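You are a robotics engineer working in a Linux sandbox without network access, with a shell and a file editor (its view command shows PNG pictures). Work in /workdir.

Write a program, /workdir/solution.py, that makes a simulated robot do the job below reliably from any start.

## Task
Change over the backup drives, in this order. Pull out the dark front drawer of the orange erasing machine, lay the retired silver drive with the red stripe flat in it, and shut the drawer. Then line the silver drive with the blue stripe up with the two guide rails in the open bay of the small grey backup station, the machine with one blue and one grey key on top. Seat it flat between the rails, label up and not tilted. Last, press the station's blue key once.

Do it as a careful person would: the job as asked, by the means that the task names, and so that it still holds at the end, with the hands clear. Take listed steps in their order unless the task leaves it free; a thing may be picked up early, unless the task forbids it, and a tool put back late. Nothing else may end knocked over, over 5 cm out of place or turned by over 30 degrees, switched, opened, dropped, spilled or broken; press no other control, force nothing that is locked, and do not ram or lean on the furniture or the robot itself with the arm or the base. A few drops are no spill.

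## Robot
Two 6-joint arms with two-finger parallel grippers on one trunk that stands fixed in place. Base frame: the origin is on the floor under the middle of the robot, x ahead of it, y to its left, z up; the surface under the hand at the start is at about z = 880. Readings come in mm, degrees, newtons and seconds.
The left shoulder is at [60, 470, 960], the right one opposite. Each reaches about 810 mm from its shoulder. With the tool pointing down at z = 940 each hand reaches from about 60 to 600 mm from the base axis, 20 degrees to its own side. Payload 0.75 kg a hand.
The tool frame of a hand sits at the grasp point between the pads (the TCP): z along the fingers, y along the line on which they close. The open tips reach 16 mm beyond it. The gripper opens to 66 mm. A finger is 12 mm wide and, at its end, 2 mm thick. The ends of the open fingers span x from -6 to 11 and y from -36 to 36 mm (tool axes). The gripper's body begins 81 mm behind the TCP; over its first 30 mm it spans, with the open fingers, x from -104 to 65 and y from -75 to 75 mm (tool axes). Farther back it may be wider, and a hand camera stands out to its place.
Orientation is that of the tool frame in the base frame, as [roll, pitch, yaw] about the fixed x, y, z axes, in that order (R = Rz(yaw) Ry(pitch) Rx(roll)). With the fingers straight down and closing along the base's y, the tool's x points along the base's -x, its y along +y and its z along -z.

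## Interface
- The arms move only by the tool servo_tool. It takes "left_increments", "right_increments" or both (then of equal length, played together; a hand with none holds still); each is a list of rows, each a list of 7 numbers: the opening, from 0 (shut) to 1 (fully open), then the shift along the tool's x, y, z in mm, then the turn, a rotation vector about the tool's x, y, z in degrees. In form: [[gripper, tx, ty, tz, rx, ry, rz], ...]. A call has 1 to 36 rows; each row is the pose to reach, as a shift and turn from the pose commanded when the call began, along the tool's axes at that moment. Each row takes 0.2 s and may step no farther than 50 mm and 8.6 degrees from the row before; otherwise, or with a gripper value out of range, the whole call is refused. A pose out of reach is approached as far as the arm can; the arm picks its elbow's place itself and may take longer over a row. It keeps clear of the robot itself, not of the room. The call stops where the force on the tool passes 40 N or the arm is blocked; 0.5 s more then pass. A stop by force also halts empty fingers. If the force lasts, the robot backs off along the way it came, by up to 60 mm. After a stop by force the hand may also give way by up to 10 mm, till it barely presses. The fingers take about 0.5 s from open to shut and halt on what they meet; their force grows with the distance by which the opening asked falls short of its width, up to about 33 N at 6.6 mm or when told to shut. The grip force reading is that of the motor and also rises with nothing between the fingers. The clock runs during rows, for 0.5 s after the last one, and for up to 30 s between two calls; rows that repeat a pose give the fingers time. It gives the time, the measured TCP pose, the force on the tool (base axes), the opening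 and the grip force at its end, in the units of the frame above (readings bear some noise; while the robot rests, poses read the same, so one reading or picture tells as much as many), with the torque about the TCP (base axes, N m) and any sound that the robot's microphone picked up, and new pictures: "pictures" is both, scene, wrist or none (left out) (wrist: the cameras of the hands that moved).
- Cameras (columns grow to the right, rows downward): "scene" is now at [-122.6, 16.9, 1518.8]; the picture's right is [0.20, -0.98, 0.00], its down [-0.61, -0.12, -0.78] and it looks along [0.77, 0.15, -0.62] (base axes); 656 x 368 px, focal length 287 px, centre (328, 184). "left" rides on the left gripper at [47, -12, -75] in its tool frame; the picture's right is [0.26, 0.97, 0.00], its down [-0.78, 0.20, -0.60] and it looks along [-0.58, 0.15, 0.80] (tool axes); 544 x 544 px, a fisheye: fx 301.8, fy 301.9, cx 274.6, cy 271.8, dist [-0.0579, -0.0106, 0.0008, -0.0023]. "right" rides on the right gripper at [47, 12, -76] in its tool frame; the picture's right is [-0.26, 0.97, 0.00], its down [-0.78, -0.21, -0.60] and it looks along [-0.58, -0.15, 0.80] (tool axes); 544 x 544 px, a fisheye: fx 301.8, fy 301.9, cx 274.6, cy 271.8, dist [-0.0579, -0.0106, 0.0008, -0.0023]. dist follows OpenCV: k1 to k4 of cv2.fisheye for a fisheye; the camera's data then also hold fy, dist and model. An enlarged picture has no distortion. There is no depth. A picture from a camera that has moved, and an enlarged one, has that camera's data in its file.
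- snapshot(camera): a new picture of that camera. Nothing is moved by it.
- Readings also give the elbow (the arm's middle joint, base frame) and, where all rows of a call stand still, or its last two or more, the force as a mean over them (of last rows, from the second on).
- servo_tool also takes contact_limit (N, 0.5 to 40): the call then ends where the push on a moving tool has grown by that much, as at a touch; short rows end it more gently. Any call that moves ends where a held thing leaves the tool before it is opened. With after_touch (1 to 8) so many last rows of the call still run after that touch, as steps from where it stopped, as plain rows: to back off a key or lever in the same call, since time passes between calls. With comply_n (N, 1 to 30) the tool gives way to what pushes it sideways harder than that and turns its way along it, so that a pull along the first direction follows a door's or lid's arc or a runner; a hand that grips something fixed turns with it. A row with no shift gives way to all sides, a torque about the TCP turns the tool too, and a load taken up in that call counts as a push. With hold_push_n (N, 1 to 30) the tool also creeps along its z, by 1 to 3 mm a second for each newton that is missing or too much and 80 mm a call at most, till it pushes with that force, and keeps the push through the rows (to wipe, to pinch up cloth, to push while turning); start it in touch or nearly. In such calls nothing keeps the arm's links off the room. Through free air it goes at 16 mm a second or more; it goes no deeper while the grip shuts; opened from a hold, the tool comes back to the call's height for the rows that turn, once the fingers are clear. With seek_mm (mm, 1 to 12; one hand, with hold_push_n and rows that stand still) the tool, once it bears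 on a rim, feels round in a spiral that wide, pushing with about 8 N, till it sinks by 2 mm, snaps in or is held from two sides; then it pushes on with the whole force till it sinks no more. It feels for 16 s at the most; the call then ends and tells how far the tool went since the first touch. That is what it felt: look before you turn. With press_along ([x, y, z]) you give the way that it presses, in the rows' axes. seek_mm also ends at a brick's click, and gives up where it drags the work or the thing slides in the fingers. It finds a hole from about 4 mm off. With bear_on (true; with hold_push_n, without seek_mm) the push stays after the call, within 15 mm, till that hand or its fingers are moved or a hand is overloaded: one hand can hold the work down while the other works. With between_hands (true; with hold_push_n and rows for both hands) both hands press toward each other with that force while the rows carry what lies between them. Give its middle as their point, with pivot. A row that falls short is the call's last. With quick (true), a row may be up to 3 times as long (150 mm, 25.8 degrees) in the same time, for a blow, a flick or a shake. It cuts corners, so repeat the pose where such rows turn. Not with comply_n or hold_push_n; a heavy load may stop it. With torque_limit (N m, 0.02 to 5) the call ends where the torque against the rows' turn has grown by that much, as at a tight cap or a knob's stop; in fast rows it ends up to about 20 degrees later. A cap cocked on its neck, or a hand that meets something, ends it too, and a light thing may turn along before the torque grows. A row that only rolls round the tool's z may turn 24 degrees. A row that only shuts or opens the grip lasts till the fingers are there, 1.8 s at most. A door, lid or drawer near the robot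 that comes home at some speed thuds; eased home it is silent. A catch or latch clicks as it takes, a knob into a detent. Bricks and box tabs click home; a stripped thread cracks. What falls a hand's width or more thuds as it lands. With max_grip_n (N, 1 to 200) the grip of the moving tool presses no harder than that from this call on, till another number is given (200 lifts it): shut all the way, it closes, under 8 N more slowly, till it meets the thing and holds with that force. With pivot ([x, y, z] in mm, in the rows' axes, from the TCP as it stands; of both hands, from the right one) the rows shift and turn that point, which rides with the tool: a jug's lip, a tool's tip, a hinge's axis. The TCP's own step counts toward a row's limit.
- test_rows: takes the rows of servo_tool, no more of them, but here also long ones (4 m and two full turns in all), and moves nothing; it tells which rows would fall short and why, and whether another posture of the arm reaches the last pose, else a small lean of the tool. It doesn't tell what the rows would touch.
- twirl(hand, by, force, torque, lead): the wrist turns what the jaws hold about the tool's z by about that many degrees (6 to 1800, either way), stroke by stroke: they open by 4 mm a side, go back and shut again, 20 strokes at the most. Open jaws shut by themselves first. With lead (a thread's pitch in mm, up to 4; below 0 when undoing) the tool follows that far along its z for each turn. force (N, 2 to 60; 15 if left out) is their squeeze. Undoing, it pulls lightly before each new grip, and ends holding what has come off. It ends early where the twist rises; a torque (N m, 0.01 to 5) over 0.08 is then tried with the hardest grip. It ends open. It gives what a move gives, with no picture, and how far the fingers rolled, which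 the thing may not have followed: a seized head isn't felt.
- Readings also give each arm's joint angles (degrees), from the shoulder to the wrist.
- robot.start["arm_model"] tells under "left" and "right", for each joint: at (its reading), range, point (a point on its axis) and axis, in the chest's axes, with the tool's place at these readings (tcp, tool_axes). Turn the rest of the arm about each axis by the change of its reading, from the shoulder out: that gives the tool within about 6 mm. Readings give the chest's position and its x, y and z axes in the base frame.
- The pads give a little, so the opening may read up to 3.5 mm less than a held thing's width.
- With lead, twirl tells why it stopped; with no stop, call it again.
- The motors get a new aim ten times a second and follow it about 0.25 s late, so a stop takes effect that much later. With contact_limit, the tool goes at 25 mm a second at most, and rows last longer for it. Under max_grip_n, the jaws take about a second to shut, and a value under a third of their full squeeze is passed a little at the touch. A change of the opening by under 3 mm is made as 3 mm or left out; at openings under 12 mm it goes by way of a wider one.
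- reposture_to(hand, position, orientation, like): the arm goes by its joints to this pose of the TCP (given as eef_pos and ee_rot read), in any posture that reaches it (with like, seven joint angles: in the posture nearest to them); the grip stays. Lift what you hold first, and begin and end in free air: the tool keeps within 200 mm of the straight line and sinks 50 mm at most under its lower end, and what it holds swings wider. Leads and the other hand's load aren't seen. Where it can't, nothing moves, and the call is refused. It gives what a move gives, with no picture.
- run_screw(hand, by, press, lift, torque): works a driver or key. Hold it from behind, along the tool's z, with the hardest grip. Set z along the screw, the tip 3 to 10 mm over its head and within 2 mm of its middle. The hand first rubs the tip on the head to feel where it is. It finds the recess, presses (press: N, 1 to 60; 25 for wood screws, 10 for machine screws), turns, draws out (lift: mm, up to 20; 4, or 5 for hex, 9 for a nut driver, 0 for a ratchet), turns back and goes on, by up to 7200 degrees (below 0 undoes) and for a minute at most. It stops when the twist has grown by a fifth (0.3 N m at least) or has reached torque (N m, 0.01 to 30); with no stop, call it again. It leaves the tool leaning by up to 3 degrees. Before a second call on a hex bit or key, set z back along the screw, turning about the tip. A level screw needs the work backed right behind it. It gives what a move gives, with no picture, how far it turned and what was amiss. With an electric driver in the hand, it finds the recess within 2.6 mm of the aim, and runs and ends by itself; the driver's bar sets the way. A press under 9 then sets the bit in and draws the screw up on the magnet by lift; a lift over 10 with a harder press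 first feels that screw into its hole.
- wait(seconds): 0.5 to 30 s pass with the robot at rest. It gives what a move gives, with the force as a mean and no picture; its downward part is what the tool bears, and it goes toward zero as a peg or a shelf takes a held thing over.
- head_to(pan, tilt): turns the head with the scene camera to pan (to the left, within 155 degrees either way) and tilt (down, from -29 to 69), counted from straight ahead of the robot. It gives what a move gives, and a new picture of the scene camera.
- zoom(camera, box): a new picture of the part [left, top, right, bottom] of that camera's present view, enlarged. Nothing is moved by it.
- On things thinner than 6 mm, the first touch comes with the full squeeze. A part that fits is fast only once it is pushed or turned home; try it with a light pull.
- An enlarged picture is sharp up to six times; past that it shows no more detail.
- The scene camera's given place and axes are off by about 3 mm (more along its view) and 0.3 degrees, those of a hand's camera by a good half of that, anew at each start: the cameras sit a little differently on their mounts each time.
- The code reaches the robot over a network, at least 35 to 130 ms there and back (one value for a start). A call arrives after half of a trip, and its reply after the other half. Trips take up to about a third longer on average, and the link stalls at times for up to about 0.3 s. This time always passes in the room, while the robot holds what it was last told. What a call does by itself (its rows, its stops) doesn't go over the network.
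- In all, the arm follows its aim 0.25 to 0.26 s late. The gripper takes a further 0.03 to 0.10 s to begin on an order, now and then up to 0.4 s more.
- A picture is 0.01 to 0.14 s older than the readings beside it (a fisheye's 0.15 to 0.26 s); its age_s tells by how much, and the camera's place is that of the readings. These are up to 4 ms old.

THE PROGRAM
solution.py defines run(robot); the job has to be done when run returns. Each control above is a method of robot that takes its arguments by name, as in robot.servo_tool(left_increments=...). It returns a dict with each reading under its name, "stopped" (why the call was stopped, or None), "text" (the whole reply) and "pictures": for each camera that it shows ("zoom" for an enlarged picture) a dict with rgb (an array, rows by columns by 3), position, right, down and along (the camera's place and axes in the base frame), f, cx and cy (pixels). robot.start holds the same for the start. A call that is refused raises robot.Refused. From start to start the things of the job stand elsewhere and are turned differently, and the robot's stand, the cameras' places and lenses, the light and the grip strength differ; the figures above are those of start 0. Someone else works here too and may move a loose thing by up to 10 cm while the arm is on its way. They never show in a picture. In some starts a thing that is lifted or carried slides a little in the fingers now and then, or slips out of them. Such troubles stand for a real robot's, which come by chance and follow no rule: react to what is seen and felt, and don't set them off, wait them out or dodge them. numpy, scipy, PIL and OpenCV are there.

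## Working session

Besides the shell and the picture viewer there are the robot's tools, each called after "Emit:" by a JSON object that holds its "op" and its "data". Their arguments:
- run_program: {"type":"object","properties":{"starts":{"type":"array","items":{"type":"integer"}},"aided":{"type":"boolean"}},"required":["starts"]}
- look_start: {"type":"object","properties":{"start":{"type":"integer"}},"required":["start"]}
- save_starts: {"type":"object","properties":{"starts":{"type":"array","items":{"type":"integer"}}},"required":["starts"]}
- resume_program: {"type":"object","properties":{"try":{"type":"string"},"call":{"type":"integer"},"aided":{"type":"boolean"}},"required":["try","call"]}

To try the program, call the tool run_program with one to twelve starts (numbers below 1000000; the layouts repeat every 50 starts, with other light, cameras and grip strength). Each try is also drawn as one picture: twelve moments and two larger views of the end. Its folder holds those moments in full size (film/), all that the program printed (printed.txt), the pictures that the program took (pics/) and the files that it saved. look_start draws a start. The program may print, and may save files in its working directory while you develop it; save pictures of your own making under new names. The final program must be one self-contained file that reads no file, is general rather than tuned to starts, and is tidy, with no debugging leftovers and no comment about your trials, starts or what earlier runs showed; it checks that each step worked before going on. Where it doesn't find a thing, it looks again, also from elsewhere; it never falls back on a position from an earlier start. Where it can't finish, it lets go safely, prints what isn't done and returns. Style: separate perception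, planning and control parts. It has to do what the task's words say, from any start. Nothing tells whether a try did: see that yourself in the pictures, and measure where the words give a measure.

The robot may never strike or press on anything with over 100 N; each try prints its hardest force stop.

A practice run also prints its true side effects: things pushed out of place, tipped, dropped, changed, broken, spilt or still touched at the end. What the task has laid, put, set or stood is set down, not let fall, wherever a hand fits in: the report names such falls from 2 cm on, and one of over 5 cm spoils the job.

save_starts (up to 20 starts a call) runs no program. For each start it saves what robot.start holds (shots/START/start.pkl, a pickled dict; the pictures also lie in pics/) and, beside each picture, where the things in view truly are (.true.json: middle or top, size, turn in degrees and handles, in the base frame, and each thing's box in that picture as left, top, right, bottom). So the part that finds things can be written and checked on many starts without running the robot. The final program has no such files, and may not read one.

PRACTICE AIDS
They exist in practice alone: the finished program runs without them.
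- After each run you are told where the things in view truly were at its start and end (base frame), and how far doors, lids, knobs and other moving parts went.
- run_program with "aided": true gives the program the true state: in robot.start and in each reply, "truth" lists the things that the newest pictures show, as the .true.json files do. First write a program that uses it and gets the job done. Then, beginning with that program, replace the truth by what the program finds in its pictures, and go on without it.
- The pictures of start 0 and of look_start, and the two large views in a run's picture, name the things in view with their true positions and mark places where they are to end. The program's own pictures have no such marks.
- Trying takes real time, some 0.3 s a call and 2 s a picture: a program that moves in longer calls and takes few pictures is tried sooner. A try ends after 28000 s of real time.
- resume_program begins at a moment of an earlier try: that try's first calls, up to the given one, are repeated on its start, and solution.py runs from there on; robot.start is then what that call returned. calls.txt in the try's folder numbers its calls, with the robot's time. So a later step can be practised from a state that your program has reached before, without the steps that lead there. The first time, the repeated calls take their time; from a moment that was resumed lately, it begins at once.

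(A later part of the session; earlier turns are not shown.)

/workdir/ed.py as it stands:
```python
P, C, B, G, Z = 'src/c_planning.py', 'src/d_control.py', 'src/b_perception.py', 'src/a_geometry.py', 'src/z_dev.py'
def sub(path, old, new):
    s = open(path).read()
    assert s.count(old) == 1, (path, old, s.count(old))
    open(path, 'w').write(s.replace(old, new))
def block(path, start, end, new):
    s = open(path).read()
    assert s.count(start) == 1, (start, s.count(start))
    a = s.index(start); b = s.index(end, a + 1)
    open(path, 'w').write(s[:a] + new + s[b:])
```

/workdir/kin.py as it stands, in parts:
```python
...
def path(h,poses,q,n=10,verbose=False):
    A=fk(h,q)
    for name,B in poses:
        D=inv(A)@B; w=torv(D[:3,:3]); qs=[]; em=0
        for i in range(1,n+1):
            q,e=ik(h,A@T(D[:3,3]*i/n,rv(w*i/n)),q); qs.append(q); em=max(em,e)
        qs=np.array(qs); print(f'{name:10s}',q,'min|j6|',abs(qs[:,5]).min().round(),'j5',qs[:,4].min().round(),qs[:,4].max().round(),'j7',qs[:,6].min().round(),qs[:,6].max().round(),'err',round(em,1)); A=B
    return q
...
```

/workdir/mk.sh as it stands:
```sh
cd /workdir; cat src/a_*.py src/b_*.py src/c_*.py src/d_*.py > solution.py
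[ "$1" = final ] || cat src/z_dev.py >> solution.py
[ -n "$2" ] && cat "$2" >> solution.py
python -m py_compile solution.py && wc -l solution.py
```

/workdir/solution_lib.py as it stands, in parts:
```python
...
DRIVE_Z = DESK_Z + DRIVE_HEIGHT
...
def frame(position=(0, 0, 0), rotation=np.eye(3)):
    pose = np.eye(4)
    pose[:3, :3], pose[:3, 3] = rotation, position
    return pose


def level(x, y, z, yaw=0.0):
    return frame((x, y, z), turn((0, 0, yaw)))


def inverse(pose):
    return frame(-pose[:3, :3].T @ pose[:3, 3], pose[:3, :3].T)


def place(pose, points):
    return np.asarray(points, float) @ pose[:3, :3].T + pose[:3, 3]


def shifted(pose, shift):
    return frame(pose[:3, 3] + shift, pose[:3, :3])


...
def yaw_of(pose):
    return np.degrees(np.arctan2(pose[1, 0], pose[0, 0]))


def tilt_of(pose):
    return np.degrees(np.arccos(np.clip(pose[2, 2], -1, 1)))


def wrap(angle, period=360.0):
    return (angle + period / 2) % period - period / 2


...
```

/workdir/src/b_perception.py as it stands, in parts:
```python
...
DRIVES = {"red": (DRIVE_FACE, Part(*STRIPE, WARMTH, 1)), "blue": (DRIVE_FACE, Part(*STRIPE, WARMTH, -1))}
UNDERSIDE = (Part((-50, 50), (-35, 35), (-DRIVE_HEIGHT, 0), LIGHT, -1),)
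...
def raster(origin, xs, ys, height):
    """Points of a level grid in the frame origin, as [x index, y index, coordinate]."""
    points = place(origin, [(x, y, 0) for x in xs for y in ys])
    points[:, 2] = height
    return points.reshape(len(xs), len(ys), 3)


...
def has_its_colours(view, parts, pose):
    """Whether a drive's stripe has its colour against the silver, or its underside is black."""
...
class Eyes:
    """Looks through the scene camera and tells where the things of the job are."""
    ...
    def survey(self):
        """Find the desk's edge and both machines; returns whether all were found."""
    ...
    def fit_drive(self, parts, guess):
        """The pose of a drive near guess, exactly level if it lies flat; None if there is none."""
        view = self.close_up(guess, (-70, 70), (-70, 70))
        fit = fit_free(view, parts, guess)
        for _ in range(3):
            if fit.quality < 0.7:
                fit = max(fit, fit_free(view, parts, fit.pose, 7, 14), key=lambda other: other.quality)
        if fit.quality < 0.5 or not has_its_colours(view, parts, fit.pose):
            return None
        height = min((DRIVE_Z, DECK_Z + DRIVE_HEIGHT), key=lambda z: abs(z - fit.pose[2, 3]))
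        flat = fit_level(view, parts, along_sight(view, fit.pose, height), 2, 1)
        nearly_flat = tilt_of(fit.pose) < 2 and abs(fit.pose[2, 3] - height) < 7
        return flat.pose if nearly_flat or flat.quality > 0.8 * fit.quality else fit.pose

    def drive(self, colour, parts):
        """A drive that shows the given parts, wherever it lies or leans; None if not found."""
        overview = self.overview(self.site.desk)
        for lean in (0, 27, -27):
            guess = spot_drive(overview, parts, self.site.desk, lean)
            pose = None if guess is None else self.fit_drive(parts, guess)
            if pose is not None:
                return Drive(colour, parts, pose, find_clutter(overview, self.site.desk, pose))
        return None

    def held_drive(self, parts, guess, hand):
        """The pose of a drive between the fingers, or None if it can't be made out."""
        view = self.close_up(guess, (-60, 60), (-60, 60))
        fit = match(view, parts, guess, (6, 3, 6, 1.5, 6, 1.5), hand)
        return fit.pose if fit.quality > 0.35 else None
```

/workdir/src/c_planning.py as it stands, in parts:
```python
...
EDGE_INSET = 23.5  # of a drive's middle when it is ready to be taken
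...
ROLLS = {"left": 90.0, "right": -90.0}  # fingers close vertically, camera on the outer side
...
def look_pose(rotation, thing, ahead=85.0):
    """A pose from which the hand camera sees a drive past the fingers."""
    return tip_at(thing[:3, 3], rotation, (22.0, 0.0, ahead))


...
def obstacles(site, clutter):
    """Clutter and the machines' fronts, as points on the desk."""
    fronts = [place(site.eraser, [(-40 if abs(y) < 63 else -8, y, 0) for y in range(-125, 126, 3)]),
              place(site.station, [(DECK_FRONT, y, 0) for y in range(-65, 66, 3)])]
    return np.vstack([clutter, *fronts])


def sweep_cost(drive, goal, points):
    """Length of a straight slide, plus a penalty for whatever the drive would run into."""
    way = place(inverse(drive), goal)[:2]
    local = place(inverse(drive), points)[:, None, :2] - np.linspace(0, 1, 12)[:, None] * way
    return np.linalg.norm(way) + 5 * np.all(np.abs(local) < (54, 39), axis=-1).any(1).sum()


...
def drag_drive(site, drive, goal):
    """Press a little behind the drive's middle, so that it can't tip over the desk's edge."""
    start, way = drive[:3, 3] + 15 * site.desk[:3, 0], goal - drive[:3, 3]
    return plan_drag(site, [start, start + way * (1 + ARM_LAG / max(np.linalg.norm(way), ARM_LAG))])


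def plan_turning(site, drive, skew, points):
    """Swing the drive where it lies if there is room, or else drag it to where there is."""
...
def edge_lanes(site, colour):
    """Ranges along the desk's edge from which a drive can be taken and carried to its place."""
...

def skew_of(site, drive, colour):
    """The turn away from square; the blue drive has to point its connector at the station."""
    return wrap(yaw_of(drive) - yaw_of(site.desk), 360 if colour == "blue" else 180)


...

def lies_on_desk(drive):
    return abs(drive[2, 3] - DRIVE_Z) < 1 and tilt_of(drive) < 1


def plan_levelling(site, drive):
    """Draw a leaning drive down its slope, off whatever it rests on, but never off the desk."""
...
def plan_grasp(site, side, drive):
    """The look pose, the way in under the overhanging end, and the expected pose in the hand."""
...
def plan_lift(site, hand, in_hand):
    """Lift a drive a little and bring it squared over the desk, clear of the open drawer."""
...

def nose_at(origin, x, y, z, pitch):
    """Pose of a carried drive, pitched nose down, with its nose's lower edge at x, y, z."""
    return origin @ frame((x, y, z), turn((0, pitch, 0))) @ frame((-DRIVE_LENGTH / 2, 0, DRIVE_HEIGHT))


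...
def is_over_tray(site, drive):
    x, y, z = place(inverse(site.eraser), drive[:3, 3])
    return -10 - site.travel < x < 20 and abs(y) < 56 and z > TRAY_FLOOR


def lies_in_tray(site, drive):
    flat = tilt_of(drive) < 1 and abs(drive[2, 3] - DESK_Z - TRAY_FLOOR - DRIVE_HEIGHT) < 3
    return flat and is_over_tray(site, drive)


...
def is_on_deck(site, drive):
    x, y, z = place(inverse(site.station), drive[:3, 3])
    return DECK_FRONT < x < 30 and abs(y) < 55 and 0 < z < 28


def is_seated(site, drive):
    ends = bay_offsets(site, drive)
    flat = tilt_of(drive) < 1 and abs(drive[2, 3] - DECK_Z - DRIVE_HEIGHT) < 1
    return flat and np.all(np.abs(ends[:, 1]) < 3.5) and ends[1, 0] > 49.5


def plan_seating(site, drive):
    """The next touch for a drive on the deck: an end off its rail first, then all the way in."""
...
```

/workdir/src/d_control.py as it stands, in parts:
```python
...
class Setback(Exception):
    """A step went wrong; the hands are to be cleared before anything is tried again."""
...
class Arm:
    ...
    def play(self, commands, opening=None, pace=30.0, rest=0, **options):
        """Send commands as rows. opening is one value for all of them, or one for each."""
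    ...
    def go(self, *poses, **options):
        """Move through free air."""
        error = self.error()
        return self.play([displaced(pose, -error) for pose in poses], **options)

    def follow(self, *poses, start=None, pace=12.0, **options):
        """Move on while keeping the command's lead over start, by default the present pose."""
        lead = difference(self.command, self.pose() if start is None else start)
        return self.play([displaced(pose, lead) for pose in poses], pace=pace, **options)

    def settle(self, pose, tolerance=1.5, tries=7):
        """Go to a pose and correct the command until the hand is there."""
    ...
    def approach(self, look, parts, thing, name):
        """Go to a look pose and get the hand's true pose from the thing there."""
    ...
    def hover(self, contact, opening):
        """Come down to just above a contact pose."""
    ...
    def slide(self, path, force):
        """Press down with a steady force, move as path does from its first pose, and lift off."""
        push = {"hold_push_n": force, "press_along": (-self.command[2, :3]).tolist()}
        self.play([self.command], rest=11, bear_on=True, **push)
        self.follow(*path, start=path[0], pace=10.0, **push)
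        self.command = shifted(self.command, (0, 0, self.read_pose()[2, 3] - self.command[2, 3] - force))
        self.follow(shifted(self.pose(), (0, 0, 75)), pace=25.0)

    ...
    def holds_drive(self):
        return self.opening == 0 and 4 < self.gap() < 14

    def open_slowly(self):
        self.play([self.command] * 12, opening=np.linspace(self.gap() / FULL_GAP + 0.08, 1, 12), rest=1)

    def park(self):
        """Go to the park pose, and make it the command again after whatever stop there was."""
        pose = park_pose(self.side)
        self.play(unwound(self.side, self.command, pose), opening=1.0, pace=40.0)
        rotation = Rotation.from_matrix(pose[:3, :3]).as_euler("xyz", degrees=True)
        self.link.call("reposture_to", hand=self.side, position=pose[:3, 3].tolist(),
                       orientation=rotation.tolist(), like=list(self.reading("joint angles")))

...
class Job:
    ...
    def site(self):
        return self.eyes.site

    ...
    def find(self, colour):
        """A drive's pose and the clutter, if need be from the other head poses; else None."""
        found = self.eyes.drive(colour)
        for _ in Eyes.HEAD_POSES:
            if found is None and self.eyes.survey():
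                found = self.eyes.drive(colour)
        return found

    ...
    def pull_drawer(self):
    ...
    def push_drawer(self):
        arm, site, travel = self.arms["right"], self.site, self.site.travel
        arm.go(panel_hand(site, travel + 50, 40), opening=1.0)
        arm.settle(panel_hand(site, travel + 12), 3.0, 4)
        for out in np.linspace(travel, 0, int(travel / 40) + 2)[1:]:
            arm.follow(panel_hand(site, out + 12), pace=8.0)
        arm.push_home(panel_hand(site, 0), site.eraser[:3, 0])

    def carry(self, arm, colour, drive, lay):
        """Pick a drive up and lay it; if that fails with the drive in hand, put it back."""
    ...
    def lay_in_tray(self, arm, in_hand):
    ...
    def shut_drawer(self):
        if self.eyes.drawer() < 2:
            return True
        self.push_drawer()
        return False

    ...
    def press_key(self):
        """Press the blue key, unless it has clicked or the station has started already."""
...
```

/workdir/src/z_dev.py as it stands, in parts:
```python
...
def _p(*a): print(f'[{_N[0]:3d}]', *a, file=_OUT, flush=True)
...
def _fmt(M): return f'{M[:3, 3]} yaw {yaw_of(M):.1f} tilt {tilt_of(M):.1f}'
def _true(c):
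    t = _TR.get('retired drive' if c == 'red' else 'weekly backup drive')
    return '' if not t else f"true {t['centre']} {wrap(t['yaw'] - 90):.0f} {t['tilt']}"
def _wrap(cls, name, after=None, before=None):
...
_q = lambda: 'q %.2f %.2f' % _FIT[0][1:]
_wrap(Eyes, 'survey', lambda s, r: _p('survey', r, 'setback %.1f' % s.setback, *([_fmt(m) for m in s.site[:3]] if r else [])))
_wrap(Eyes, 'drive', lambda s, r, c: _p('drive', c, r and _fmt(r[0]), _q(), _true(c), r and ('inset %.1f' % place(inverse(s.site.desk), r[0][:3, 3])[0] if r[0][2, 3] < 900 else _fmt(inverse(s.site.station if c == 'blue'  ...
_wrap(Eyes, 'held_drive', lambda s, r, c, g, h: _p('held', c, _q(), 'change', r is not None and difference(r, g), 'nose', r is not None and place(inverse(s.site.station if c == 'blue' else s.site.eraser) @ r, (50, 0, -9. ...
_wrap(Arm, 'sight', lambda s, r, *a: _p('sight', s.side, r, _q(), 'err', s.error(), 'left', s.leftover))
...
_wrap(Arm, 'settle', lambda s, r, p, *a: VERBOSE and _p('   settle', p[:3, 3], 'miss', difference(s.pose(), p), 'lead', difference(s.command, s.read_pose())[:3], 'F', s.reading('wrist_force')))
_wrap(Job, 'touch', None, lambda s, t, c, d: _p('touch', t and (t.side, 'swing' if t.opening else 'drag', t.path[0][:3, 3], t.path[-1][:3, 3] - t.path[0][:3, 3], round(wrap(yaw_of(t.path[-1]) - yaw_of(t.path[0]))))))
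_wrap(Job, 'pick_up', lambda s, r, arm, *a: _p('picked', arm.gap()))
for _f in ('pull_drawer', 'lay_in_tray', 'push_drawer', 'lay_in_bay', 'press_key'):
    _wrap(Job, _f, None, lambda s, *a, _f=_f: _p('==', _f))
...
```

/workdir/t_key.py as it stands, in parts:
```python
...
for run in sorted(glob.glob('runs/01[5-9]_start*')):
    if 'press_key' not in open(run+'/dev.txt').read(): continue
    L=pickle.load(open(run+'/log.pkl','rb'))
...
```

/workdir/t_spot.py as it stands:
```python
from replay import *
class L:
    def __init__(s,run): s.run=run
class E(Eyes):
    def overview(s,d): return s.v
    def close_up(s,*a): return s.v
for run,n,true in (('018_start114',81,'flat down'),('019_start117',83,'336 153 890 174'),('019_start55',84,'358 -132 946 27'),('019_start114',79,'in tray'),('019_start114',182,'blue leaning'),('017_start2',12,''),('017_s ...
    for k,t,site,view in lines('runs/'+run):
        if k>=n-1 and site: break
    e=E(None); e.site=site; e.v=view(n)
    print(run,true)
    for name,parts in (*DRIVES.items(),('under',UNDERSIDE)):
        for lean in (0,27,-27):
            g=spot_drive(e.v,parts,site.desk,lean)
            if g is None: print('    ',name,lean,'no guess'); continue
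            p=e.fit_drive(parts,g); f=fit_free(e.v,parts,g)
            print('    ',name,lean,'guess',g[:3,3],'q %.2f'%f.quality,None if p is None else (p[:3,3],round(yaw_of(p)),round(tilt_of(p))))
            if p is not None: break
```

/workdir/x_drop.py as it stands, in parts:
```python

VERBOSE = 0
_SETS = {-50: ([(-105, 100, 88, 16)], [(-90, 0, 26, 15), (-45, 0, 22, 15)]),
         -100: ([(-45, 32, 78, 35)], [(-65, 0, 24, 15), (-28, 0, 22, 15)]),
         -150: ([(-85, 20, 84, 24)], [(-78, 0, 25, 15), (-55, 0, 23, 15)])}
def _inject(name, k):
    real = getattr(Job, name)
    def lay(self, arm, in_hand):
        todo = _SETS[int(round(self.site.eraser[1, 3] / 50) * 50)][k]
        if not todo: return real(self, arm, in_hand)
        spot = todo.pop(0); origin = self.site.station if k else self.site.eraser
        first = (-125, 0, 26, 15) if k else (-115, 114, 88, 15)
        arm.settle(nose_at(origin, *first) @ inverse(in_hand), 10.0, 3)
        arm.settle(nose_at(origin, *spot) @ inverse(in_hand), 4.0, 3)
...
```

```bash
cd /workdir && cat src/d_control.py
```

```text
# ======================================================================================
# Control
# ======================================================================================


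class Setback(Exception):
    """A step went wrong; the hands are to be cleared before anything is tried again."""


class Link:
    """Calls the robot and keeps its latest readings."""

    def __init__(self, robot):
        self.robot = robot
        self.readings = robot.start

    def call(self, name, **arguments):
        try:
            reply = getattr(self.robot, name)(**arguments)
        except self.robot.Refused as refusal:
            raise Setback(f"{name} was refused: {refusal}") from refusal
        if "left_eef_pos" in reply:
            self.readings = reply
        return reply


def between(start, end, pace):
    """Rows after start up to end: straight, the fingers swinging the short way while they roll."""
    axis = np.cross(start[:3, 2], end[:3, 2])
    sine = np.linalg.norm(axis)
    swing = axis / max(sine, 1e-9) * np.degrees(np.arctan2(sine, start[:3, 2] @ end[:3, 2]))
    roll = turn_vector((turn(swing) @ start[:3, :3]).T @ end[:3, :3])
    shift = end[:3, 3] - start[:3, 3]
    angle = np.hypot(np.linalg.norm(swing), np.linalg.norm(roll))
    count = int(np.ceil(max(np.linalg.norm(shift) / pace, angle / min(7.0, pace / 2.5), 1)))
    return [frame(start[:3, 3] + share * shift, turn(share * swing) @ start[:3, :3] @ turn(share * roll))
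            for share in np.arange(1, count + 1) / count]


class Arm:
    """One arm, moved in true poses.

    The motors' readings miss the true pose by offsets in the joints, which are estimated from
    what the hand camera sees, and the soft joints trail the command, which settle makes up for.
    """

    OFFSET_DOUBT = np.array([1.2, 0.8, 1.1, 3.0, 2.5, 3.0])
    POSTURE_DOUBT = np.array([3.0, 3.0, 3.0, 0.8, 0.8, 0.8])
    PUSH_LIMIT = 27.0

    def __init__(self, link, side):
        self.link, self.side = link, side
        self.model = link.robot.start["arm_model"][side]
        self.command = self.read_pose()
        self.opening = min(self.gap() / FULL_GAP, 1.0)
        self.forget_offsets()

    def forget_offsets(self):
        self.offsets, self.leftover = np.zeros(6), np.zeros(6)
        self.doubt = np.diag(self.OFFSET_DOUBT ** 2)

    def reading(self, name):
        return self.link.readings[f"{self.side}_{name}"]

    def gap(self):
        return self.reading("finger_gap")

    def read_pose(self):
        rotation = Rotation.from_euler("xyz", self.reading("ee_rot"), degrees=True).as_matrix()
        return frame(self.reading("eef_pos"), rotation)

    def jacobian(self):
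        """The hand's shift and turn for a degree in each joint that moves."""
        link = frame(self.link.readings["chest position"], np.transpose(self.link.readings["chest axes"]))
        joints = (self.model[key] for key in ("at", "range", "point", "axis"))
        columns = []
        for angle, at, (low, high), point, axis in zip(self.reading("joint angles"), *joints):
            if low < high:
                lever = self.reading("eef_pos") - place(link, point)
                columns.append(np.r_[np.radians(np.cross(link[:3, :3] @ axis, lever)), link[:3, :3] @ axis])
            link = link @ frame(point, turn(np.multiply(axis, angle - at))) @ frame(np.negative(point))
        return np.transpose(columns)

    def error(self):
        return self.jacobian() @ self.offsets + self.leftover

    def pose(self):
        return displaced(self.read_pose(), self.error())

    def play(self, commands, opening=None, pace=30.0, rest=0, **options):
        """Send commands as rows. opening is one value for all of them, or one for each."""
        openings = np.broadcast_to(self.opening if opening is None else opening, len(commands))
        rows = []
        for start, end, value in zip([self.command, *commands], commands, openings):
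            rows += [(pose, float(value)) for pose in between(start, end, pace)]
        rows += rows[-1:] * rest
        for first in range(0, len(rows), 36):
            batch = rows[first:first + 36]
            steps = [(inverse(self.command) @ pose, value) for pose, value in batch]
            increments = [[value, *step[:3, 3].tolist(), *turn_vector(step[:3, :3]).tolist()] for step, value in steps]
            reply = self.link.call("servo_tool", **{f"{self.side}_increments": increments}, **options)
            self.command, self.opening = batch[-1]
            if reply["stopped"] or "out of reach" in reply["text"]:
                self.command = self.read_pose()
                raise Setback(f"the {self.side} arm fell short: {reply['stopped'] or 'out of reach'}")
        return reply

    def go(self, *poses, **options):
        """Move through free air."""
        error = self.error()
        return self.play([displaced(pose, -error) for pose in poses], **options)

    def follow(self, *poses, start=None, pace=12.0, **options):
        """Move on while keeping the command's lead over start, by default the present pose."""
        lead = difference(self.command, self.pose() if start is None else start)
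        return self.play([displaced(pose, lead) for pose in poses], pace=pace, **options)

    def settle(self, pose, tolerance=1.5, tries=7):
        """Go to a pose and correct the command until the hand is there."""
        for _ in range(tries):
            miss = difference(pose, self.pose())
            if np.linalg.norm(miss * (1, 1, 1, 1.5, 1.5, 1.5)) < tolerance:
                return
            if np.linalg.norm(difference(self.command, self.read_pose())[:3]) > 45:
                raise Setback(f"the {self.side} hand is held up")
            self.follow(pose)

    def sight(self, parts, thing):
        """Correct the offsets by a thing whose pose is known; returns whether it was seen."""
        picture = self.play([self.command], rest=1, pictures="wrist")["pictures"][self.side]
        hand, jacobian = self.read_pose(), self.jacobian()
        expected = jacobian @ self.offsets
        covariance = jacobian @ self.doubt @ jacobian.T + np.diag(self.POSTURE_DOUBT ** 2)
        guess = hand @ inverse(displaced(hand, expected)) @ thing
        fit = match(View(picture, hand, self.gap()), parts, guess, covariance, frame(hand[:3, 3]))
        error = difference(thing @ inverse(fit.pose) @ hand, hand)
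        surprise = np.linalg.solve(covariance, error - expected)
        if fit.quality < 0.55 or fit.seen < 0.25 or surprise @ (error - expected) > 30:
            return False
        self.offsets = self.offsets + self.doubt @ jacobian.T @ surprise
        self.doubt = self.doubt - self.doubt @ jacobian.T @ np.linalg.solve(covariance, jacobian @ self.doubt)
        self.doubt = self.doubt + 0.2 ** 2 * np.eye(6)
        self.leftover = error - jacobian @ self.offsets
        return True

    def approach(self, look, parts, thing, name):
        """Go to a look pose and get the hand's true pose from the thing there."""
        for pose in (look, shifted(look, (-15, 0, 15))):
            self.go(*unwound(self.side, self.command, pose), opening=1.0)
            if self.sight(parts, thing):
                return
            self.forget_offsets()
        raise Setback(f"the {self.side} camera doesn't see the {name} where it was")

    def hover(self, contact, opening):
        """Come down to just above a contact pose."""
        for height in (30, 16, 8):
            self.follow(shifted(contact, (0, 0, height)), opening=opening, pace=20.0)
        for _ in range(3):
            miss = difference(contact, self.pose())
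            if np.linalg.norm(miss[:2]) < 2:
                break
            self.follow(shifted(contact, (0, 0, min(8, -miss[2]))))

    def slide(self, path, force):
        """Press down with a steady force, move as path does from its first pose, and lift off."""
        push = {"hold_push_n": force, "press_along": (-self.command[2, :3]).tolist()}
        self.play([self.command], rest=11, bear_on=True, **push)
        self.follow(*path, start=path[0], pace=10.0, **push)
        self.command = shifted(self.command, (0, 0, self.read_pose()[2, 3] - self.command[2, 3] - force))
        self.follow(shifted(self.pose(), (0, 0, 75)), pace=25.0)

    def pushes_hard(self, direction):
        return -np.dot(self.reading("wrist_force"), direction) > self.PUSH_LIMIT

    def push_home(self, stop, direction):
        """Ease on along direction until the hand stands still near the pose stop."""
        places = []
        while len(places) < 20 and not self.pushes_hard(direction):
            self.play([shifted(self.command, 3 * direction)], pace=1.5)
            places.append(difference(self.pose(), stop)[:3] @ direction)
            if len(places) > 2 and places[-1] > -6 and places[-1] - places[-3] < 2.5:
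                return

    def press(self, contact):
        """Ease down on a key, steering while still above it; returns whether it clicked."""
        for _ in range(30):
            x, y, z = difference(contact, self.pose())[:3]
            if z > -6 and self.pushes_hard((0, 0, -1)):
                break
            steer = 0.5 if z < -3 else 0.0
            reply = self.play([shifted(self.command, (steer * x, steer * y, -3))], pace=2.0)
            if "click" in str(reply.get("heard")):
                return True
        return False

    def holds_drive(self):
        return self.opening == 0 and 4 < self.gap() < 14

    def open_slowly(self):
        self.play([self.command] * 12, opening=np.linspace(self.gap() / FULL_GAP + 0.08, 1, 12), rest=1)

    def park(self):
        """Go to the park pose, and make it the command again after whatever stop there was."""
        pose = park_pose(self.side)
        self.play(unwound(self.side, self.command, pose), opening=1.0, pace=40.0)
        rotation = Rotation.from_matrix(pose[:3, :3]).as_euler("xyz", degrees=True)
        self.link.call("reposture_to", hand=self.side, position=pose[:3, 3].tolist(),
                       orientation=rotation.tolist(), like=list(self.reading("joint angles")))

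    def withdraw(self):
        """Let go, back out along the fingers, rise, and park."""
        if self.opening == 0 and self.gap() > 4:
            self.play([self.command], opening=1.0, rest=2)
        (x, y, z), park = self.pose()[:3, 3], park_pose(self.side)
        if z < park[2, 3] - 70:
            out = self.pose() @ frame((0, 0, -45))
            self.go(shifted(out, (0, 0, 12)), shifted(out, (0, 0, 70)), pace=20.0)
        else:
            self.play([frame((min(x, park[0, 3]), y, park[2, 3]), self.command[:3, :3])], pace=40.0)
        self.park()


class Job:
    """The steps of the changeover; each is checked with the scene camera and tried again."""

    def __init__(self, robot):
        self.link = Link(robot)
        self.eyes = Eyes(self.link)
        self.arms = {side: Arm(self.link, side) for side in SHOULDERS}
        self.key_clicked = False
        self.idle_display = None

    @property
    def site(self):
        return self.eyes.site

    def clear_hands(self):
        for arm in self.arms.values():
            if np.linalg.norm(difference(arm.command, park_pose(arm.side))) > 1:
                arm.withdraw()
        return True

    def attempt(self, step, moves):
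        """Repeat a step until it says that its part is done."""
        setbacks = 0
        for _ in range(moves):
            try:
                if self.clear_hands() and step():
                    return True
            except Setback as setback:
                print(f"Setback: {setback}")
                setbacks += 1
                if setbacks == 7:
                    break
        return False

    def find(self, colour):
        """A drive's pose and the clutter, if need be from the other head poses; else None."""
        found = self.eyes.drive(colour)
        for _ in Eyes.HEAD_POSES:
            if found is None and self.eyes.survey():
                found = self.eyes.drive(colour)
        return found

    def touch(self, touch, colour, drive):
        if touch is None:
            raise Setback(f"no hand can get at the {colour} drive")
        arm = self.arms[touch.side]
        arm.approach(look_pose(touch.path[0][:3, :3], drive), DRIVES[colour], drive, f"{colour} drive")
        arm.hover(touch.path[0], touch.opening)
        arm.slide(touch.path, 5.0)
        arm.park()

    def pick_up(self, arm, colour, drive):
        """Take a drive by its overhanging end; returns its pose in the hand, nose away from it."""
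        look, way_in, in_hand = plan_grasp(self.site, arm.side, drive)
        arm.approach(look, DRIVES[colour], drive, f"{colour} drive")
        for pose in way_in:
            arm.settle(pose, 3.0, 3)
        arm.settle(way_in[-1], 2.0, 3)
        arm.play([arm.command] * 10, opening=np.linspace(0.9, 0, 10), rest=3)
        if not arm.holds_drive():
            raise Setback(f"the fingers missed the {colour} drive")
        return in_hand

    def measure_grip(self, arm, colour, in_hand, reverse=False):
        if not arm.holds_drive():
            raise Setback(f"the {colour} drive slipped out")
        hand, flip = arm.pose(), level(0, 0, 0, 180 * reverse)
        drive = self.eyes.held_drive(colour, hand @ in_hand @ flip, hand)
        return in_hand if drive is None else inverse(hand) @ drive @ flip

    def pull_drawer(self):
        arm, site, travel = self.arms["right"], self.site, self.site.travel
        arm.approach(knob_hand(site, travel + 63, 28), ERASER, site.eraser, "eraser")
        arm.settle(knob_hand(site, travel + 33, 2), 3.0, 3)
        arm.settle(knob_hand(site, travel), 2.0, 3)
        arm.play([arm.command], opening=0.0, rest=3)
        if arm.gap() < 6:
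            raise Setback("the fingers missed the knob")
        arm.follow(knob_hand(site, DRAWER_TRAVEL - 4), start=knob_hand(site, travel), pace=10.0)
        arm.push_home(knob_hand(site, DRAWER_TRAVEL), -site.eraser[:3, 0])

    def push_drawer(self):
        arm, site, travel = self.arms["right"], self.site, self.site.travel
        arm.go(panel_hand(site, travel + 50, 40), opening=1.0)
        arm.settle(panel_hand(site, travel + 12), 3.0, 4)
        for out in np.linspace(travel, 0, int(travel / 40) + 2)[1:]:
            arm.follow(panel_hand(site, out + 12), pace=8.0)
        arm.push_home(panel_hand(site, 0), site.eraser[:3, 0])

    def carry(self, arm, colour, drive, lay):
        """Pick a drive up and lay it; if that fails with the drive in hand, put it back."""
        in_hand = self.pick_up(arm, colour, drive)
        source = arm.pose()
        try:
            up, *inward = plan_lift(self.site, source, in_hand)
            arm.follow(up)
            arm.follow(*inward)
            reverse = abs(wrap(yaw_of(drive) - yaw_of(self.site.desk))) > 90
            lay(arm, self.measure_grip(arm, colour, in_hand, reverse))
        except Setback:
            if arm.holds_drive():
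                clear = shifted(arm.pose() @ frame((0, 0, -20)), (0, 0, 60))
                arm.go(clear, frame((*source[:2, 3], clear[2, 3]), source[:3, :3]), pace=20.0)
                arm.settle(shifted(source, (0, 0, 20)), 4.0)
                arm.settle(source, 3.0, 3)
                arm.open_slowly()
            raise

    def lay_in_tray(self, arm, in_hand):
        eraser = self.site.eraser
        lane = place(inverse(eraser) @ arm.pose() @ in_hand, (0, 0, 0))[1]

        def hand(x, y, z, pitch):
            return nose_at(eraser, x, y, z, pitch) @ inverse(in_hand)

        arm.settle(hand(-115, lane, 88, GRASP_DIP), 10.0, 3)
        arm.follow(hand(-70, lane / 2, 84, 26), hand(-34, 0, 76, 40))
        arm.settle(hand(-30, 0, TRAY_FLOOR + 14, 40), 3.0, 4)
        arm.settle(hand(-10, 0, TRAY_FLOOR + 4, 40), 2.5, 3)
        arm.follow(hand(-8, 0, TRAY_FLOOR, 40))
        if not arm.holds_drive():
            raise Setback("the red drive slipped out")
        poses, openings = plan_tray_release(self.site, arm.side, arm.pose(), -6)
        arm.follow(*poses, opening=openings)
        arm.follow(poses[-1])
        arm.follow(shifted(poses[-1], -6 * eraser[:3, 0] + (0, 0, 2)), pace=3.0)
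        arm.follow(arm.pose() @ frame((0, 0, -40)), pace=5.0)

    def stow_red(self):
        """One move toward the red drive lying in the open drawer; returns whether it does."""
        travel = self.eyes.drawer()
        is_shut, is_open = travel < 20, travel > DRAWER_TRAVEL - 8
        found = self.find("red")
        if found is None:
            (self.pull_drawer if is_shut else self.push_drawer)()
            raise Setback("the red drive is not in sight, so the drawer was moved in case it hides it")
        drive, clutter = found
        if lies_in_tray(self.site, drive):
            return True
        if is_over_tray(self.site, drive) and not is_open:
            self.pull_drawer()
        elif not lies_on_desk(drive):
            self.touch(plan_levelling(self.site, drive), "red", drive)
        elif not is_ready(self.site, drive, "red"):
            if is_shut:
                self.touch(plan_staging(self.site, drive, "red", clutter), "red", drive)
            else:
                self.push_drawer()
        elif not is_open:
            self.pull_drawer()
        else:
            self.carry(self.arms["right"], "red", drive, self.lay_in_tray)
        return False

    def shut_drawer(self):
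        if self.eyes.drawer() < 2:
            return True
        self.push_drawer()
        return False

    def lay_in_bay(self, arm, in_hand):
        station = self.site.station

        def hand(x, z):
            return nose_at(station, x, 0, z, GRASP_DIP) @ inverse(in_hand)

        arm.settle(hand(-125, 26), 6.0, 3)
        for height, tolerance in ((22, 4.0), (12, 1.5), (8, 1.0)):
            tip = place(inverse(station) @ hand(0, 0), (0, 0, FINGERTIP))[0]
            nose = max(DECK_FRONT + 2 - tip, -16)
            arm.settle(hand(nose, height), tolerance, 6)
            in_hand = self.measure_grip(arm, "blue", in_hand)
        arm.settle(hand(nose, 6), 1.0, 4)
        arm.settle(hand(nose, 2.5), 1.5, 3)
        arm.follow(hand(nose, -0.5), pace=3.0)
        arm.open_slowly()
        arm.follow(shifted(arm.pose(), -45 * station[:3, 0]))

    def seat_blue(self):
        """One move toward the blue drive being seated in the bay; returns whether it is."""
        found = self.find("blue")
        if found is None:
            raise Setback("the blue drive is not in sight")
        drive, clutter = found
        if is_on_deck(self.site, drive):
            if is_seated(self.site, drive):
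                return True
            self.touch(plan_seating(self.site, drive), "blue", drive)
        elif not lies_on_desk(drive):
            self.touch(plan_levelling(self.site, drive), "blue", drive)
        elif not is_ready(self.site, drive, "blue"):
            self.touch(plan_staging(self.site, drive, "blue", clutter), "blue", drive)
        else:
            self.carry(self.arms["left"], "blue", drive, self.lay_in_bay)
        return False

    def press_key(self):
        """Press the blue key, unless it has clicked or the station has started already."""
        arm, station = self.arms["left"], self.site.station
        view = self.eyes.view_of_station(station)
        if self.idle_display is None:
            self.idle_display = display_pattern(view, station)
        elif lamp_is_lit(view, station) or display_pattern(view, station) @ self.idle_display < 0.6:
            return True
        if self.key_clicked:
            raise Setback("the blue key has clicked, but the station shows no sign of it")
        look, contact = plan_key(self.site)
        arm.approach(look, CONSOLE, station, "station")
        arm.follow(shifted(contact, (0, 0, 34)), opening=0.0, pace=20.0)
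        arm.settle(shifted(contact, (0, 0, 22)), 2.5, 3)
        self.key_clicked = arm.press(contact)
        if self.key_clicked:
            arm.play([shifted(arm.command, (0, 0, -4))])
        arm.go(shifted(contact, (0, 0, 55)), pace=15.0)
        return False

    def run(self):
        steps = [
            ("find the desk and the two machines", self.eyes.survey, 6),
            ("lay the red drive in the eraser's drawer", self.stow_red, 30),
            ("shut the drawer", self.shut_drawer, 5),
            ("seat the blue drive in the bay", self.seat_blue, 30),
            ("press the blue key", self.press_key, 4),
        ]
        for k, (_, step, tries) in enumerate(steps):
            if not self.attempt(step, tries):
                self.attempt(self.clear_hands, 3)
                print("Not done: " + "; ".join(name for name, _, _ in steps[k:]) + ".")
                return
        print("Done.")


def run(robot):
    Job(robot).run()
```

```bash
cd /workdir && cat > e_1.py <<'EOF'
from ed import *
# perception
sub(B, "        if fit.quality < 0.5 or not has_its_colours(view, parts, fit.pose):\n            return None\n",
 "        if fit.quality < 0.65 or not has_its_colours(view, parts, fit.pose):\n            return None\n"
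 "        if parts is UNDERSIDE and (fit.pose[2, 3] > DRIVE_Z + 9 or tilt_of(fit.pose) > 10):\n            return None\n")
sub(B, "        for lean in (0, 27, -27):", "        for lean in (0,) if parts is UNDERSIDE else (0, 27, -27):")
# planning
block(P, "def skew_of(", "def lies_on_desk(", '''def skew_of(site, drive):
    """The turn away from square; the blue drive has to point its connector at the station."""
    return wrap(yaw_of(drive.pose) - yaw_of(site.desk), 360 if drive.parts is DRIVES["blue"] else 180)


def is_ready(site, drive):
    inset, across, _ = place(inverse(site.desk), drive.pose[:3, 3])
    in_lane = any(low < across < high for low, high in edge_lanes(site, drive.colour))
    return in_lane and abs(inset - EDGE_INSET) < 5 and abs(skew_of(site, drive)) < 13


def plan_staging(site, drive):
    """The next touch that brings a drive nearer to lying square and overhanging the edge."""
    points, skew = obstacles(site, drive.clutter), skew_of(site, drive)
    if abs(skew) > 11:
        return plan_turning(site, drive.pose, skew, points)
    lanes = np.concatenate([np.arange(low + 10, high - 9, 5) for low, high in edge_lanes(site, drive.colour)])
    spots = raster(site.desk, [EDGE_INSET], lanes, DRIVE_Z)[0]
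    return drag_drive(site, drive.pose, min(spots, key=lambda spot: sweep_cost(drive.pose, spot, points)))


''')
sub(P, "def nose_at(origin", '''def plan_turn_over(side, hand):
    """Lift a drive, roll it over by way of an untwisted wrist, and end at the place it came from."""
    rolled = [hand @ level(0, 0, 0, -share * ROLLS[side]) for share in (0, 1, 2)]
    return [shifted(pose, (0, 0, 58)) for pose in rolled], rolled[-1]


def nose_at(origin''')
# control
block(C, "    def find(self, colour):", "    def pull_drawer(", '''    def find(self, colour):
        """A drive, if need be from the other head poses, or else one that lies label down."""
        drive = self.eyes.drive(colour, DRIVES[colour])
        for _ in Eyes.HEAD_POSES:
            if drive is None and self.eyes.survey():
                drive = self.eyes.drive(colour, DRIVES[colour])
        return drive or self.eyes.drive(colour, UNDERSIDE)

    def touch(self, touch, drive):
        if touch is None:
            raise Setback(f"no hand can get at the {drive.colour} drive")
        arm = self.arms[touch.side]
        look = look_pose(touch.path[0][:3, :3], drive.pose)
        arm.approach(look, drive.parts, drive.pose, f"{drive.colour} drive")
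        arm.hover(touch.path[0], touch.opening)
        arm.slide(touch.path, 5.0)
        arm.park()

    def pick_up(self, arm, drive):
        """Take a drive by its overhanging end; returns its pose in the hand, nose away from it."""
        look, way_in, in_hand = plan_grasp(self.site, arm.side, drive.pose)
        arm.approach(look, drive.parts, drive.pose, f"{drive.colour} drive")
        for pose in way_in:
            arm.settle(pose, 3.0, 3)
        arm.settle(way_in[-1], 2.0, 3)
        arm.play([arm.command] * 10, opening=np.linspace(0.9, 0, 10), rest=3)
        if not arm.holds_drive():
            raise Setback(f"the fingers missed the {drive.colour} drive")
        return in_hand

    def put_back(self, arm, source):
        """Set a held drive down over the desk's edge, with the hand at the pose source."""
        arm.settle(shifted(source, (0, 0, 20)), 4.0)
        arm.settle(source, 2.0, 4)
        arm.open_slowly()

    def turn_over(self, arm, drive):
        self.pick_up(arm, drive)
        way, source = plan_turn_over(arm.side, arm.pose())
        arm.follow(*way, pace=17.0)
        self.put_back(arm, source)

    def measure_grip(self, arm, colour, in_hand, reverse=False):
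        if not arm.holds_drive():
            raise Setback(f"the {colour} drive slipped out")
        hand, flip = arm.pose(), level(0, 0, 0, 180 * reverse)
        drive = self.eyes.held_drive(DRIVES[colour], hand @ in_hand @ flip, hand)
        return in_hand if drive is None else inverse(hand) @ drive @ flip

''')
block(C, "    def carry(self", "    def lay_in_tray(", '''    def carry(self, arm, drive, lay):
        """Pick a drive up and lay it; if that fails with the drive in hand, put it back."""
        in_hand = self.pick_up(arm, drive)
        source = arm.pose()
        try:
            up, *inward = plan_lift(self.site, source, in_hand)
            arm.follow(up)
            arm.follow(*inward)
            reverse = abs(wrap(yaw_of(drive.pose) - yaw_of(self.site.desk))) > 90
            lay(arm, self.measure_grip(arm, drive.colour, in_hand, reverse))
        except Setback:
            if arm.holds_drive():
                clear = shifted(arm.pose() @ frame((0, 0, -20)), (0, 0, 60))
                arm.go(clear, frame((*source[:2, 3], clear[2, 3]), source[:3, :3]), pace=20.0)
                self.put_back(arm, source)
            raise

''')
block(C, '        found = self.find("red")', "    def shut_drawer(", '''        drive = self.find("red")
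        if drive is None:
            (self.pull_drawer if is_shut else self.push_drawer)()
            raise Setback("the red drive is not in sight, so the drawer was moved in case it hides it")
        if lies_in_tray(self.site, drive.pose):
            return True
        if is_over_tray(self.site, drive.pose) and not is_open:
            self.pull_drawer()
        elif not lies_on_desk(drive.pose):
            self.touch(plan_levelling(self.site, drive.pose), drive)
        elif not is_ready(self.site, drive):
            if is_shut:
                self.touch(plan_staging(self.site, drive), drive)
            else:
                self.push_drawer()
        elif drive.parts is UNDERSIDE:
            self.turn_over(self.arms["right"], drive)
        elif not is_open:
            self.pull_drawer()
        else:
            self.carry(self.arms["right"], drive, self.lay_in_tray)
        return False

''')
block(C, '        found = self.find("blue")', "    def press_key(", '''        drive = self.find("blue")
        if drive is None:
            raise Setback("the blue drive is not in sight")
        if is_on_deck(self.site, drive.pose):
            if is_seated(self.site, drive.pose):
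                return True
            self.touch(plan_seating(self.site, drive.pose), drive)
        elif not lies_on_desk(drive.pose):
            self.touch(plan_levelling(self.site, drive.pose), drive)
        elif not is_ready(self.site, drive):
            self.touch(plan_staging(self.site, drive), drive)
        elif drive.parts is UNDERSIDE:
            self.turn_over(self.arms["left"], drive)
        else:
            self.carry(self.arms["left"], drive, self.lay_in_bay)
        return False

''')
# dev
s = open(Z).read().split('\n')
for i, l in enumerate(s):
    if l.startswith("_wrap(Eyes, 'drive'"):
        s[i] = "_wrap(Eyes, 'drive', lambda s, r, c, parts: _p('drive', c, 'UNDER' * (parts is UNDERSIDE), r and _fmt(r.pose), _q(), _true(c), r and ('inset %.1f' % place(inverse(s.site.desk), r.pose[:3, 3])[0] if r.pose[2, 3] < 900 else _fmt(inverse(s.site.station if c == 'blue' else s.site.eraser) @ r.pose))))"
    if l.startswith("_wrap(Eyes, 'held_drive'"):
        s[i] = "def _held(s, r, parts, g, h):\n    c = 'blue' if parts is DRIVES['blue'] else 'red'\n    " + l[l.index("_p('held'"):-1] + "\n_wrap(Eyes, 'held_drive', _held)"
    if l.startswith("_wrap(Job, 'touch'"):
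        s[i] = l.replace("lambda s, t, c, d:", "lambda s, t, d:")
    if l.startswith("for _f in ('pull_drawer'"):
        s[i] = l.replace("'press_key'", "'press_key', 'turn_over', 'put_back'")
open(Z, 'w').write('\n'.join(s))
EOF
python e_1.py && sh mk.sh dev x_drop.py && python t_spot.py 2>&1 | tail -80; cat sm.sh; cat replay.py
```

```text
1379 solution.py
018_start114 flat down
     red 0 no guess
     red 27 guess [588.3 -86.6 904.5] q 0.54 None
     red -27 guess [235.2 216.1 904.5] q 0.34 None
     blue 0 guess [267.3 204.3 904.5] q 0.99 (array([277.6, 208.7, 889.5]), -67, 0)
     under 0 guess [252.   12.2 904.5] q 1.00 (array([266. ,  10.3, 889.5]), 15, 0)
019_start117 336 153 890 174
     red 0 guess [319.8 260.2 904.5] q 0.70 None
     red 27 guess [596.3 -19.3 904.5] q 0.54 None
     red -27 guess [600.3  28.7 904.5] q 0.49 None
     blue 0 guess [315.9 252.2 904.5] q 0.98 (array([328.7, 256.8, 889.5]), -128, 0)
     under 0 guess [324.1 140.2 904.5] q 0.98 (array([336.8, 146.8, 889.5]), 113, 0)
019_start55 358 -132 946 27
     red 0 guess [307.9 168.6 904.5] q 0.70 None
     red 27 guess [ 393.6 -143.   904.5] q 0.98 (array([ 351. , -127.7,  953.5]), -180, 27)
     blue 0 guess [304.  160.6 904.5] q 0.98 (array([314.8, 163.8, 889.5]), -138, 0)
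     under 0 guess [ 481.4 -122.5  904.5] q 0.58 None
     under 27 guess [ 505.5 -126.4  904.5] q 0.81 None
     under -27 guess [ 477.7 -174.5  904.5] q 0.65 None
019_start114 in tray
     red 0 guess [ 388.5 -107.3  904.5] q 0.90 (array([ 368.5, -103.3,  929.5]), 178, 0)
     blue 0 guess [267.4 204.3 904.5] q 0.99 (array([277.5, 208.6, 889.5]), -67, 0)
     under 0 guess [480.4 -91.  904.5] q 0.53 None
     under 27 guess [ 516.6 -138.9  904.5] q 0.81 None
     under -27 guess [ 476.6 -131.   904.5] q 0.59 None
019_start114 blue leaning
     red 0 no guess
     red 27 guess [592.4 -86.6 904.5] q 0.55 None
     red -27 guess [596.2 -34.6 904.5] q 0.55 None
     blue 0 guess [427.4 188.8 904.5] q 1.00 (array([428.3, 189.8, 917. ]), 1, 22)
     under 0 guess [500.4 -98.9 904.5] q 0.67 None
     under 27 guess [ 508.6 -154.9  904.5] q 0.88 None
     under -27 guess [586.5 473.4 904.5] q 0.61 None
017_start2 
     red 0 guess [368.5  12.  904.5] q 1.00 (array([379.9,  13.5, 889.5]), -167, 0)
     blue 0 guess [336.5 124.  904.5] q 0.99 (array([346.1, 131. , 889.5]), 34, 0)
     under 0 guess [ 556.5 -176.   904.5] q 0.61 None
     under 27 guess [ 584.5 -128.   904.5] q 0.82 None
     under -27 guess [ 560.5 -184.   904.5] q 0.54 None
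017_start64 
     red 0 guess [317.6  48.  904.5] q 1.00 (array([326.9,  46.9, 889.5]), 112, 0)
     blue 0 guess [269.6 208.  904.5] q 0.99 (array([279.9, 215.2, 889.5]), -67, 0)
     under 0 guess [ 497.6 -140.   904.5] q 0.60 None
     under 27 guess [ 521.6 -132.   904.5] q 0.81 None
     under -27 guess [593.6 480.  904.5] q 0.61 None
017_start69 
     red 0 guess [584.5 152.  904.5] q 0.70 None
     red 27 guess [ 584.5 -140.   904.5] q 0.54 None
     red -27 guess [232.5 344.  904.5] q 0.53 None
     blue 0 guess [592.5 152.  904.5] q 0.99 (array([564.7, 144.9, 929.5]), 0, 0)
     under 0 guess [ 492.5 -136.   904.5] q 0.66 None
     under 27 guess [ 516.5 -184.   904.5] q 0.67 None
     under -27 guess [ 476.5 -180.   904.5] q 0.41 None
017_start54 
     red 0 guess [ 447.6 -147.1  904.5] q 1.00 (array([ 423.9, -141.9,  929.5]), 0, 0)
     blue 0 guess [318.7 128.4 904.5] q 1.00 (array([328.8, 127.9, 889.5]), -158, 0)
     under 0 guess [613.6 429.4 904.5] q 0.66 None
     under 27 guess [ 523.7 -182.9  904.5] q 0.66 None
     under -27 guess [545.6 433.2 904.5] q 0.43 None
017_start61 
     red 0 guess [274.7  84.1 904.5] q 0.99 (array([286. ,  86.9, 889.5]), 172, 0)
     blue 0 guess [286.4 208.2 904.5] q 1.00 (array([295.8, 212.7, 889.5]), 24, 0)
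     under 0 guess [602.  484.7 904.5] q 0.62 None
     under 27 guess [514.9 -71.4 904.5] q 0.83 None
     under -27 guess [578.  484.7 904.5] q 0.51 None
017_start67 
     red 0 guess [282.  131.9 904.5] q 0.99 (array([292.2, 136. , 889.5]), 151, 0)
     blue 0 guess [318.3 259.8 904.5] q 0.98 (array([331.4, 266.4, 889.5]), -128, 0)
     under 0 guess [586.1 143.3 904.5] q 0.38 None
     under 27 guess [513.8 -16.5 904.5] q 0.85 None
     under -27 guess [469.8 -16.5 904.5] q 0.51 None
#!/bin/sh
# short summary of dev logs
for d in "$@"; do for r in runs/${d}*; do echo "#### $r"; grep -v -e settle -e hover -e 'held ' $r/dev.txt | grep -v 'sight .* True' | cut -c1-${W:-130}; done; done
import re, json, glob, os, sys, pickle
exec(''.join(open(f'src/{f}.py').read() for f in ('a_geometry','b_perception','c_planning')))
np.set_printoptions(precision=1,suppress=True,linewidth=170)
def pic(run,n,cam):
    p=json.load(open(f'{run}/c{n:03d}_{cam}.json')); p['rgb']=cv2.imread(f'{run}/c{n:03d}_{cam}.png')[...,::-1]; return p
def nums(s): return [float(x) for x in re.findall(r'-?\d+\.?\d*',s)]
def lines(run):
    """yields call number, text, site, view function"""
    site=None
    for l in open(f'{run}/dev.txt'):
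        m=re.match(r'\[ *(\d+)\] (.*)',l)
        if not m: continue
        n,t=int(m[1]),m[2]
        if t.startswith('survey True'):
            v=nums(t); sb=v[0]; site=Site(*[level(*v[1+5*k:5+5*k]) for k in range(3)])
            wide=View(pic(run,max(int(os.path.basename(f)[1:4]) for f in glob.glob(f'{run}/c*_scene.json') if int(os.path.basename(f)[1:4])<=n),'scene'))
        def view(n=n):
            v=View(pic(run,n,'zoom')); v.eye=v.eye+sb*wide.axes[2]; return v
        yield n,t,site,view
```

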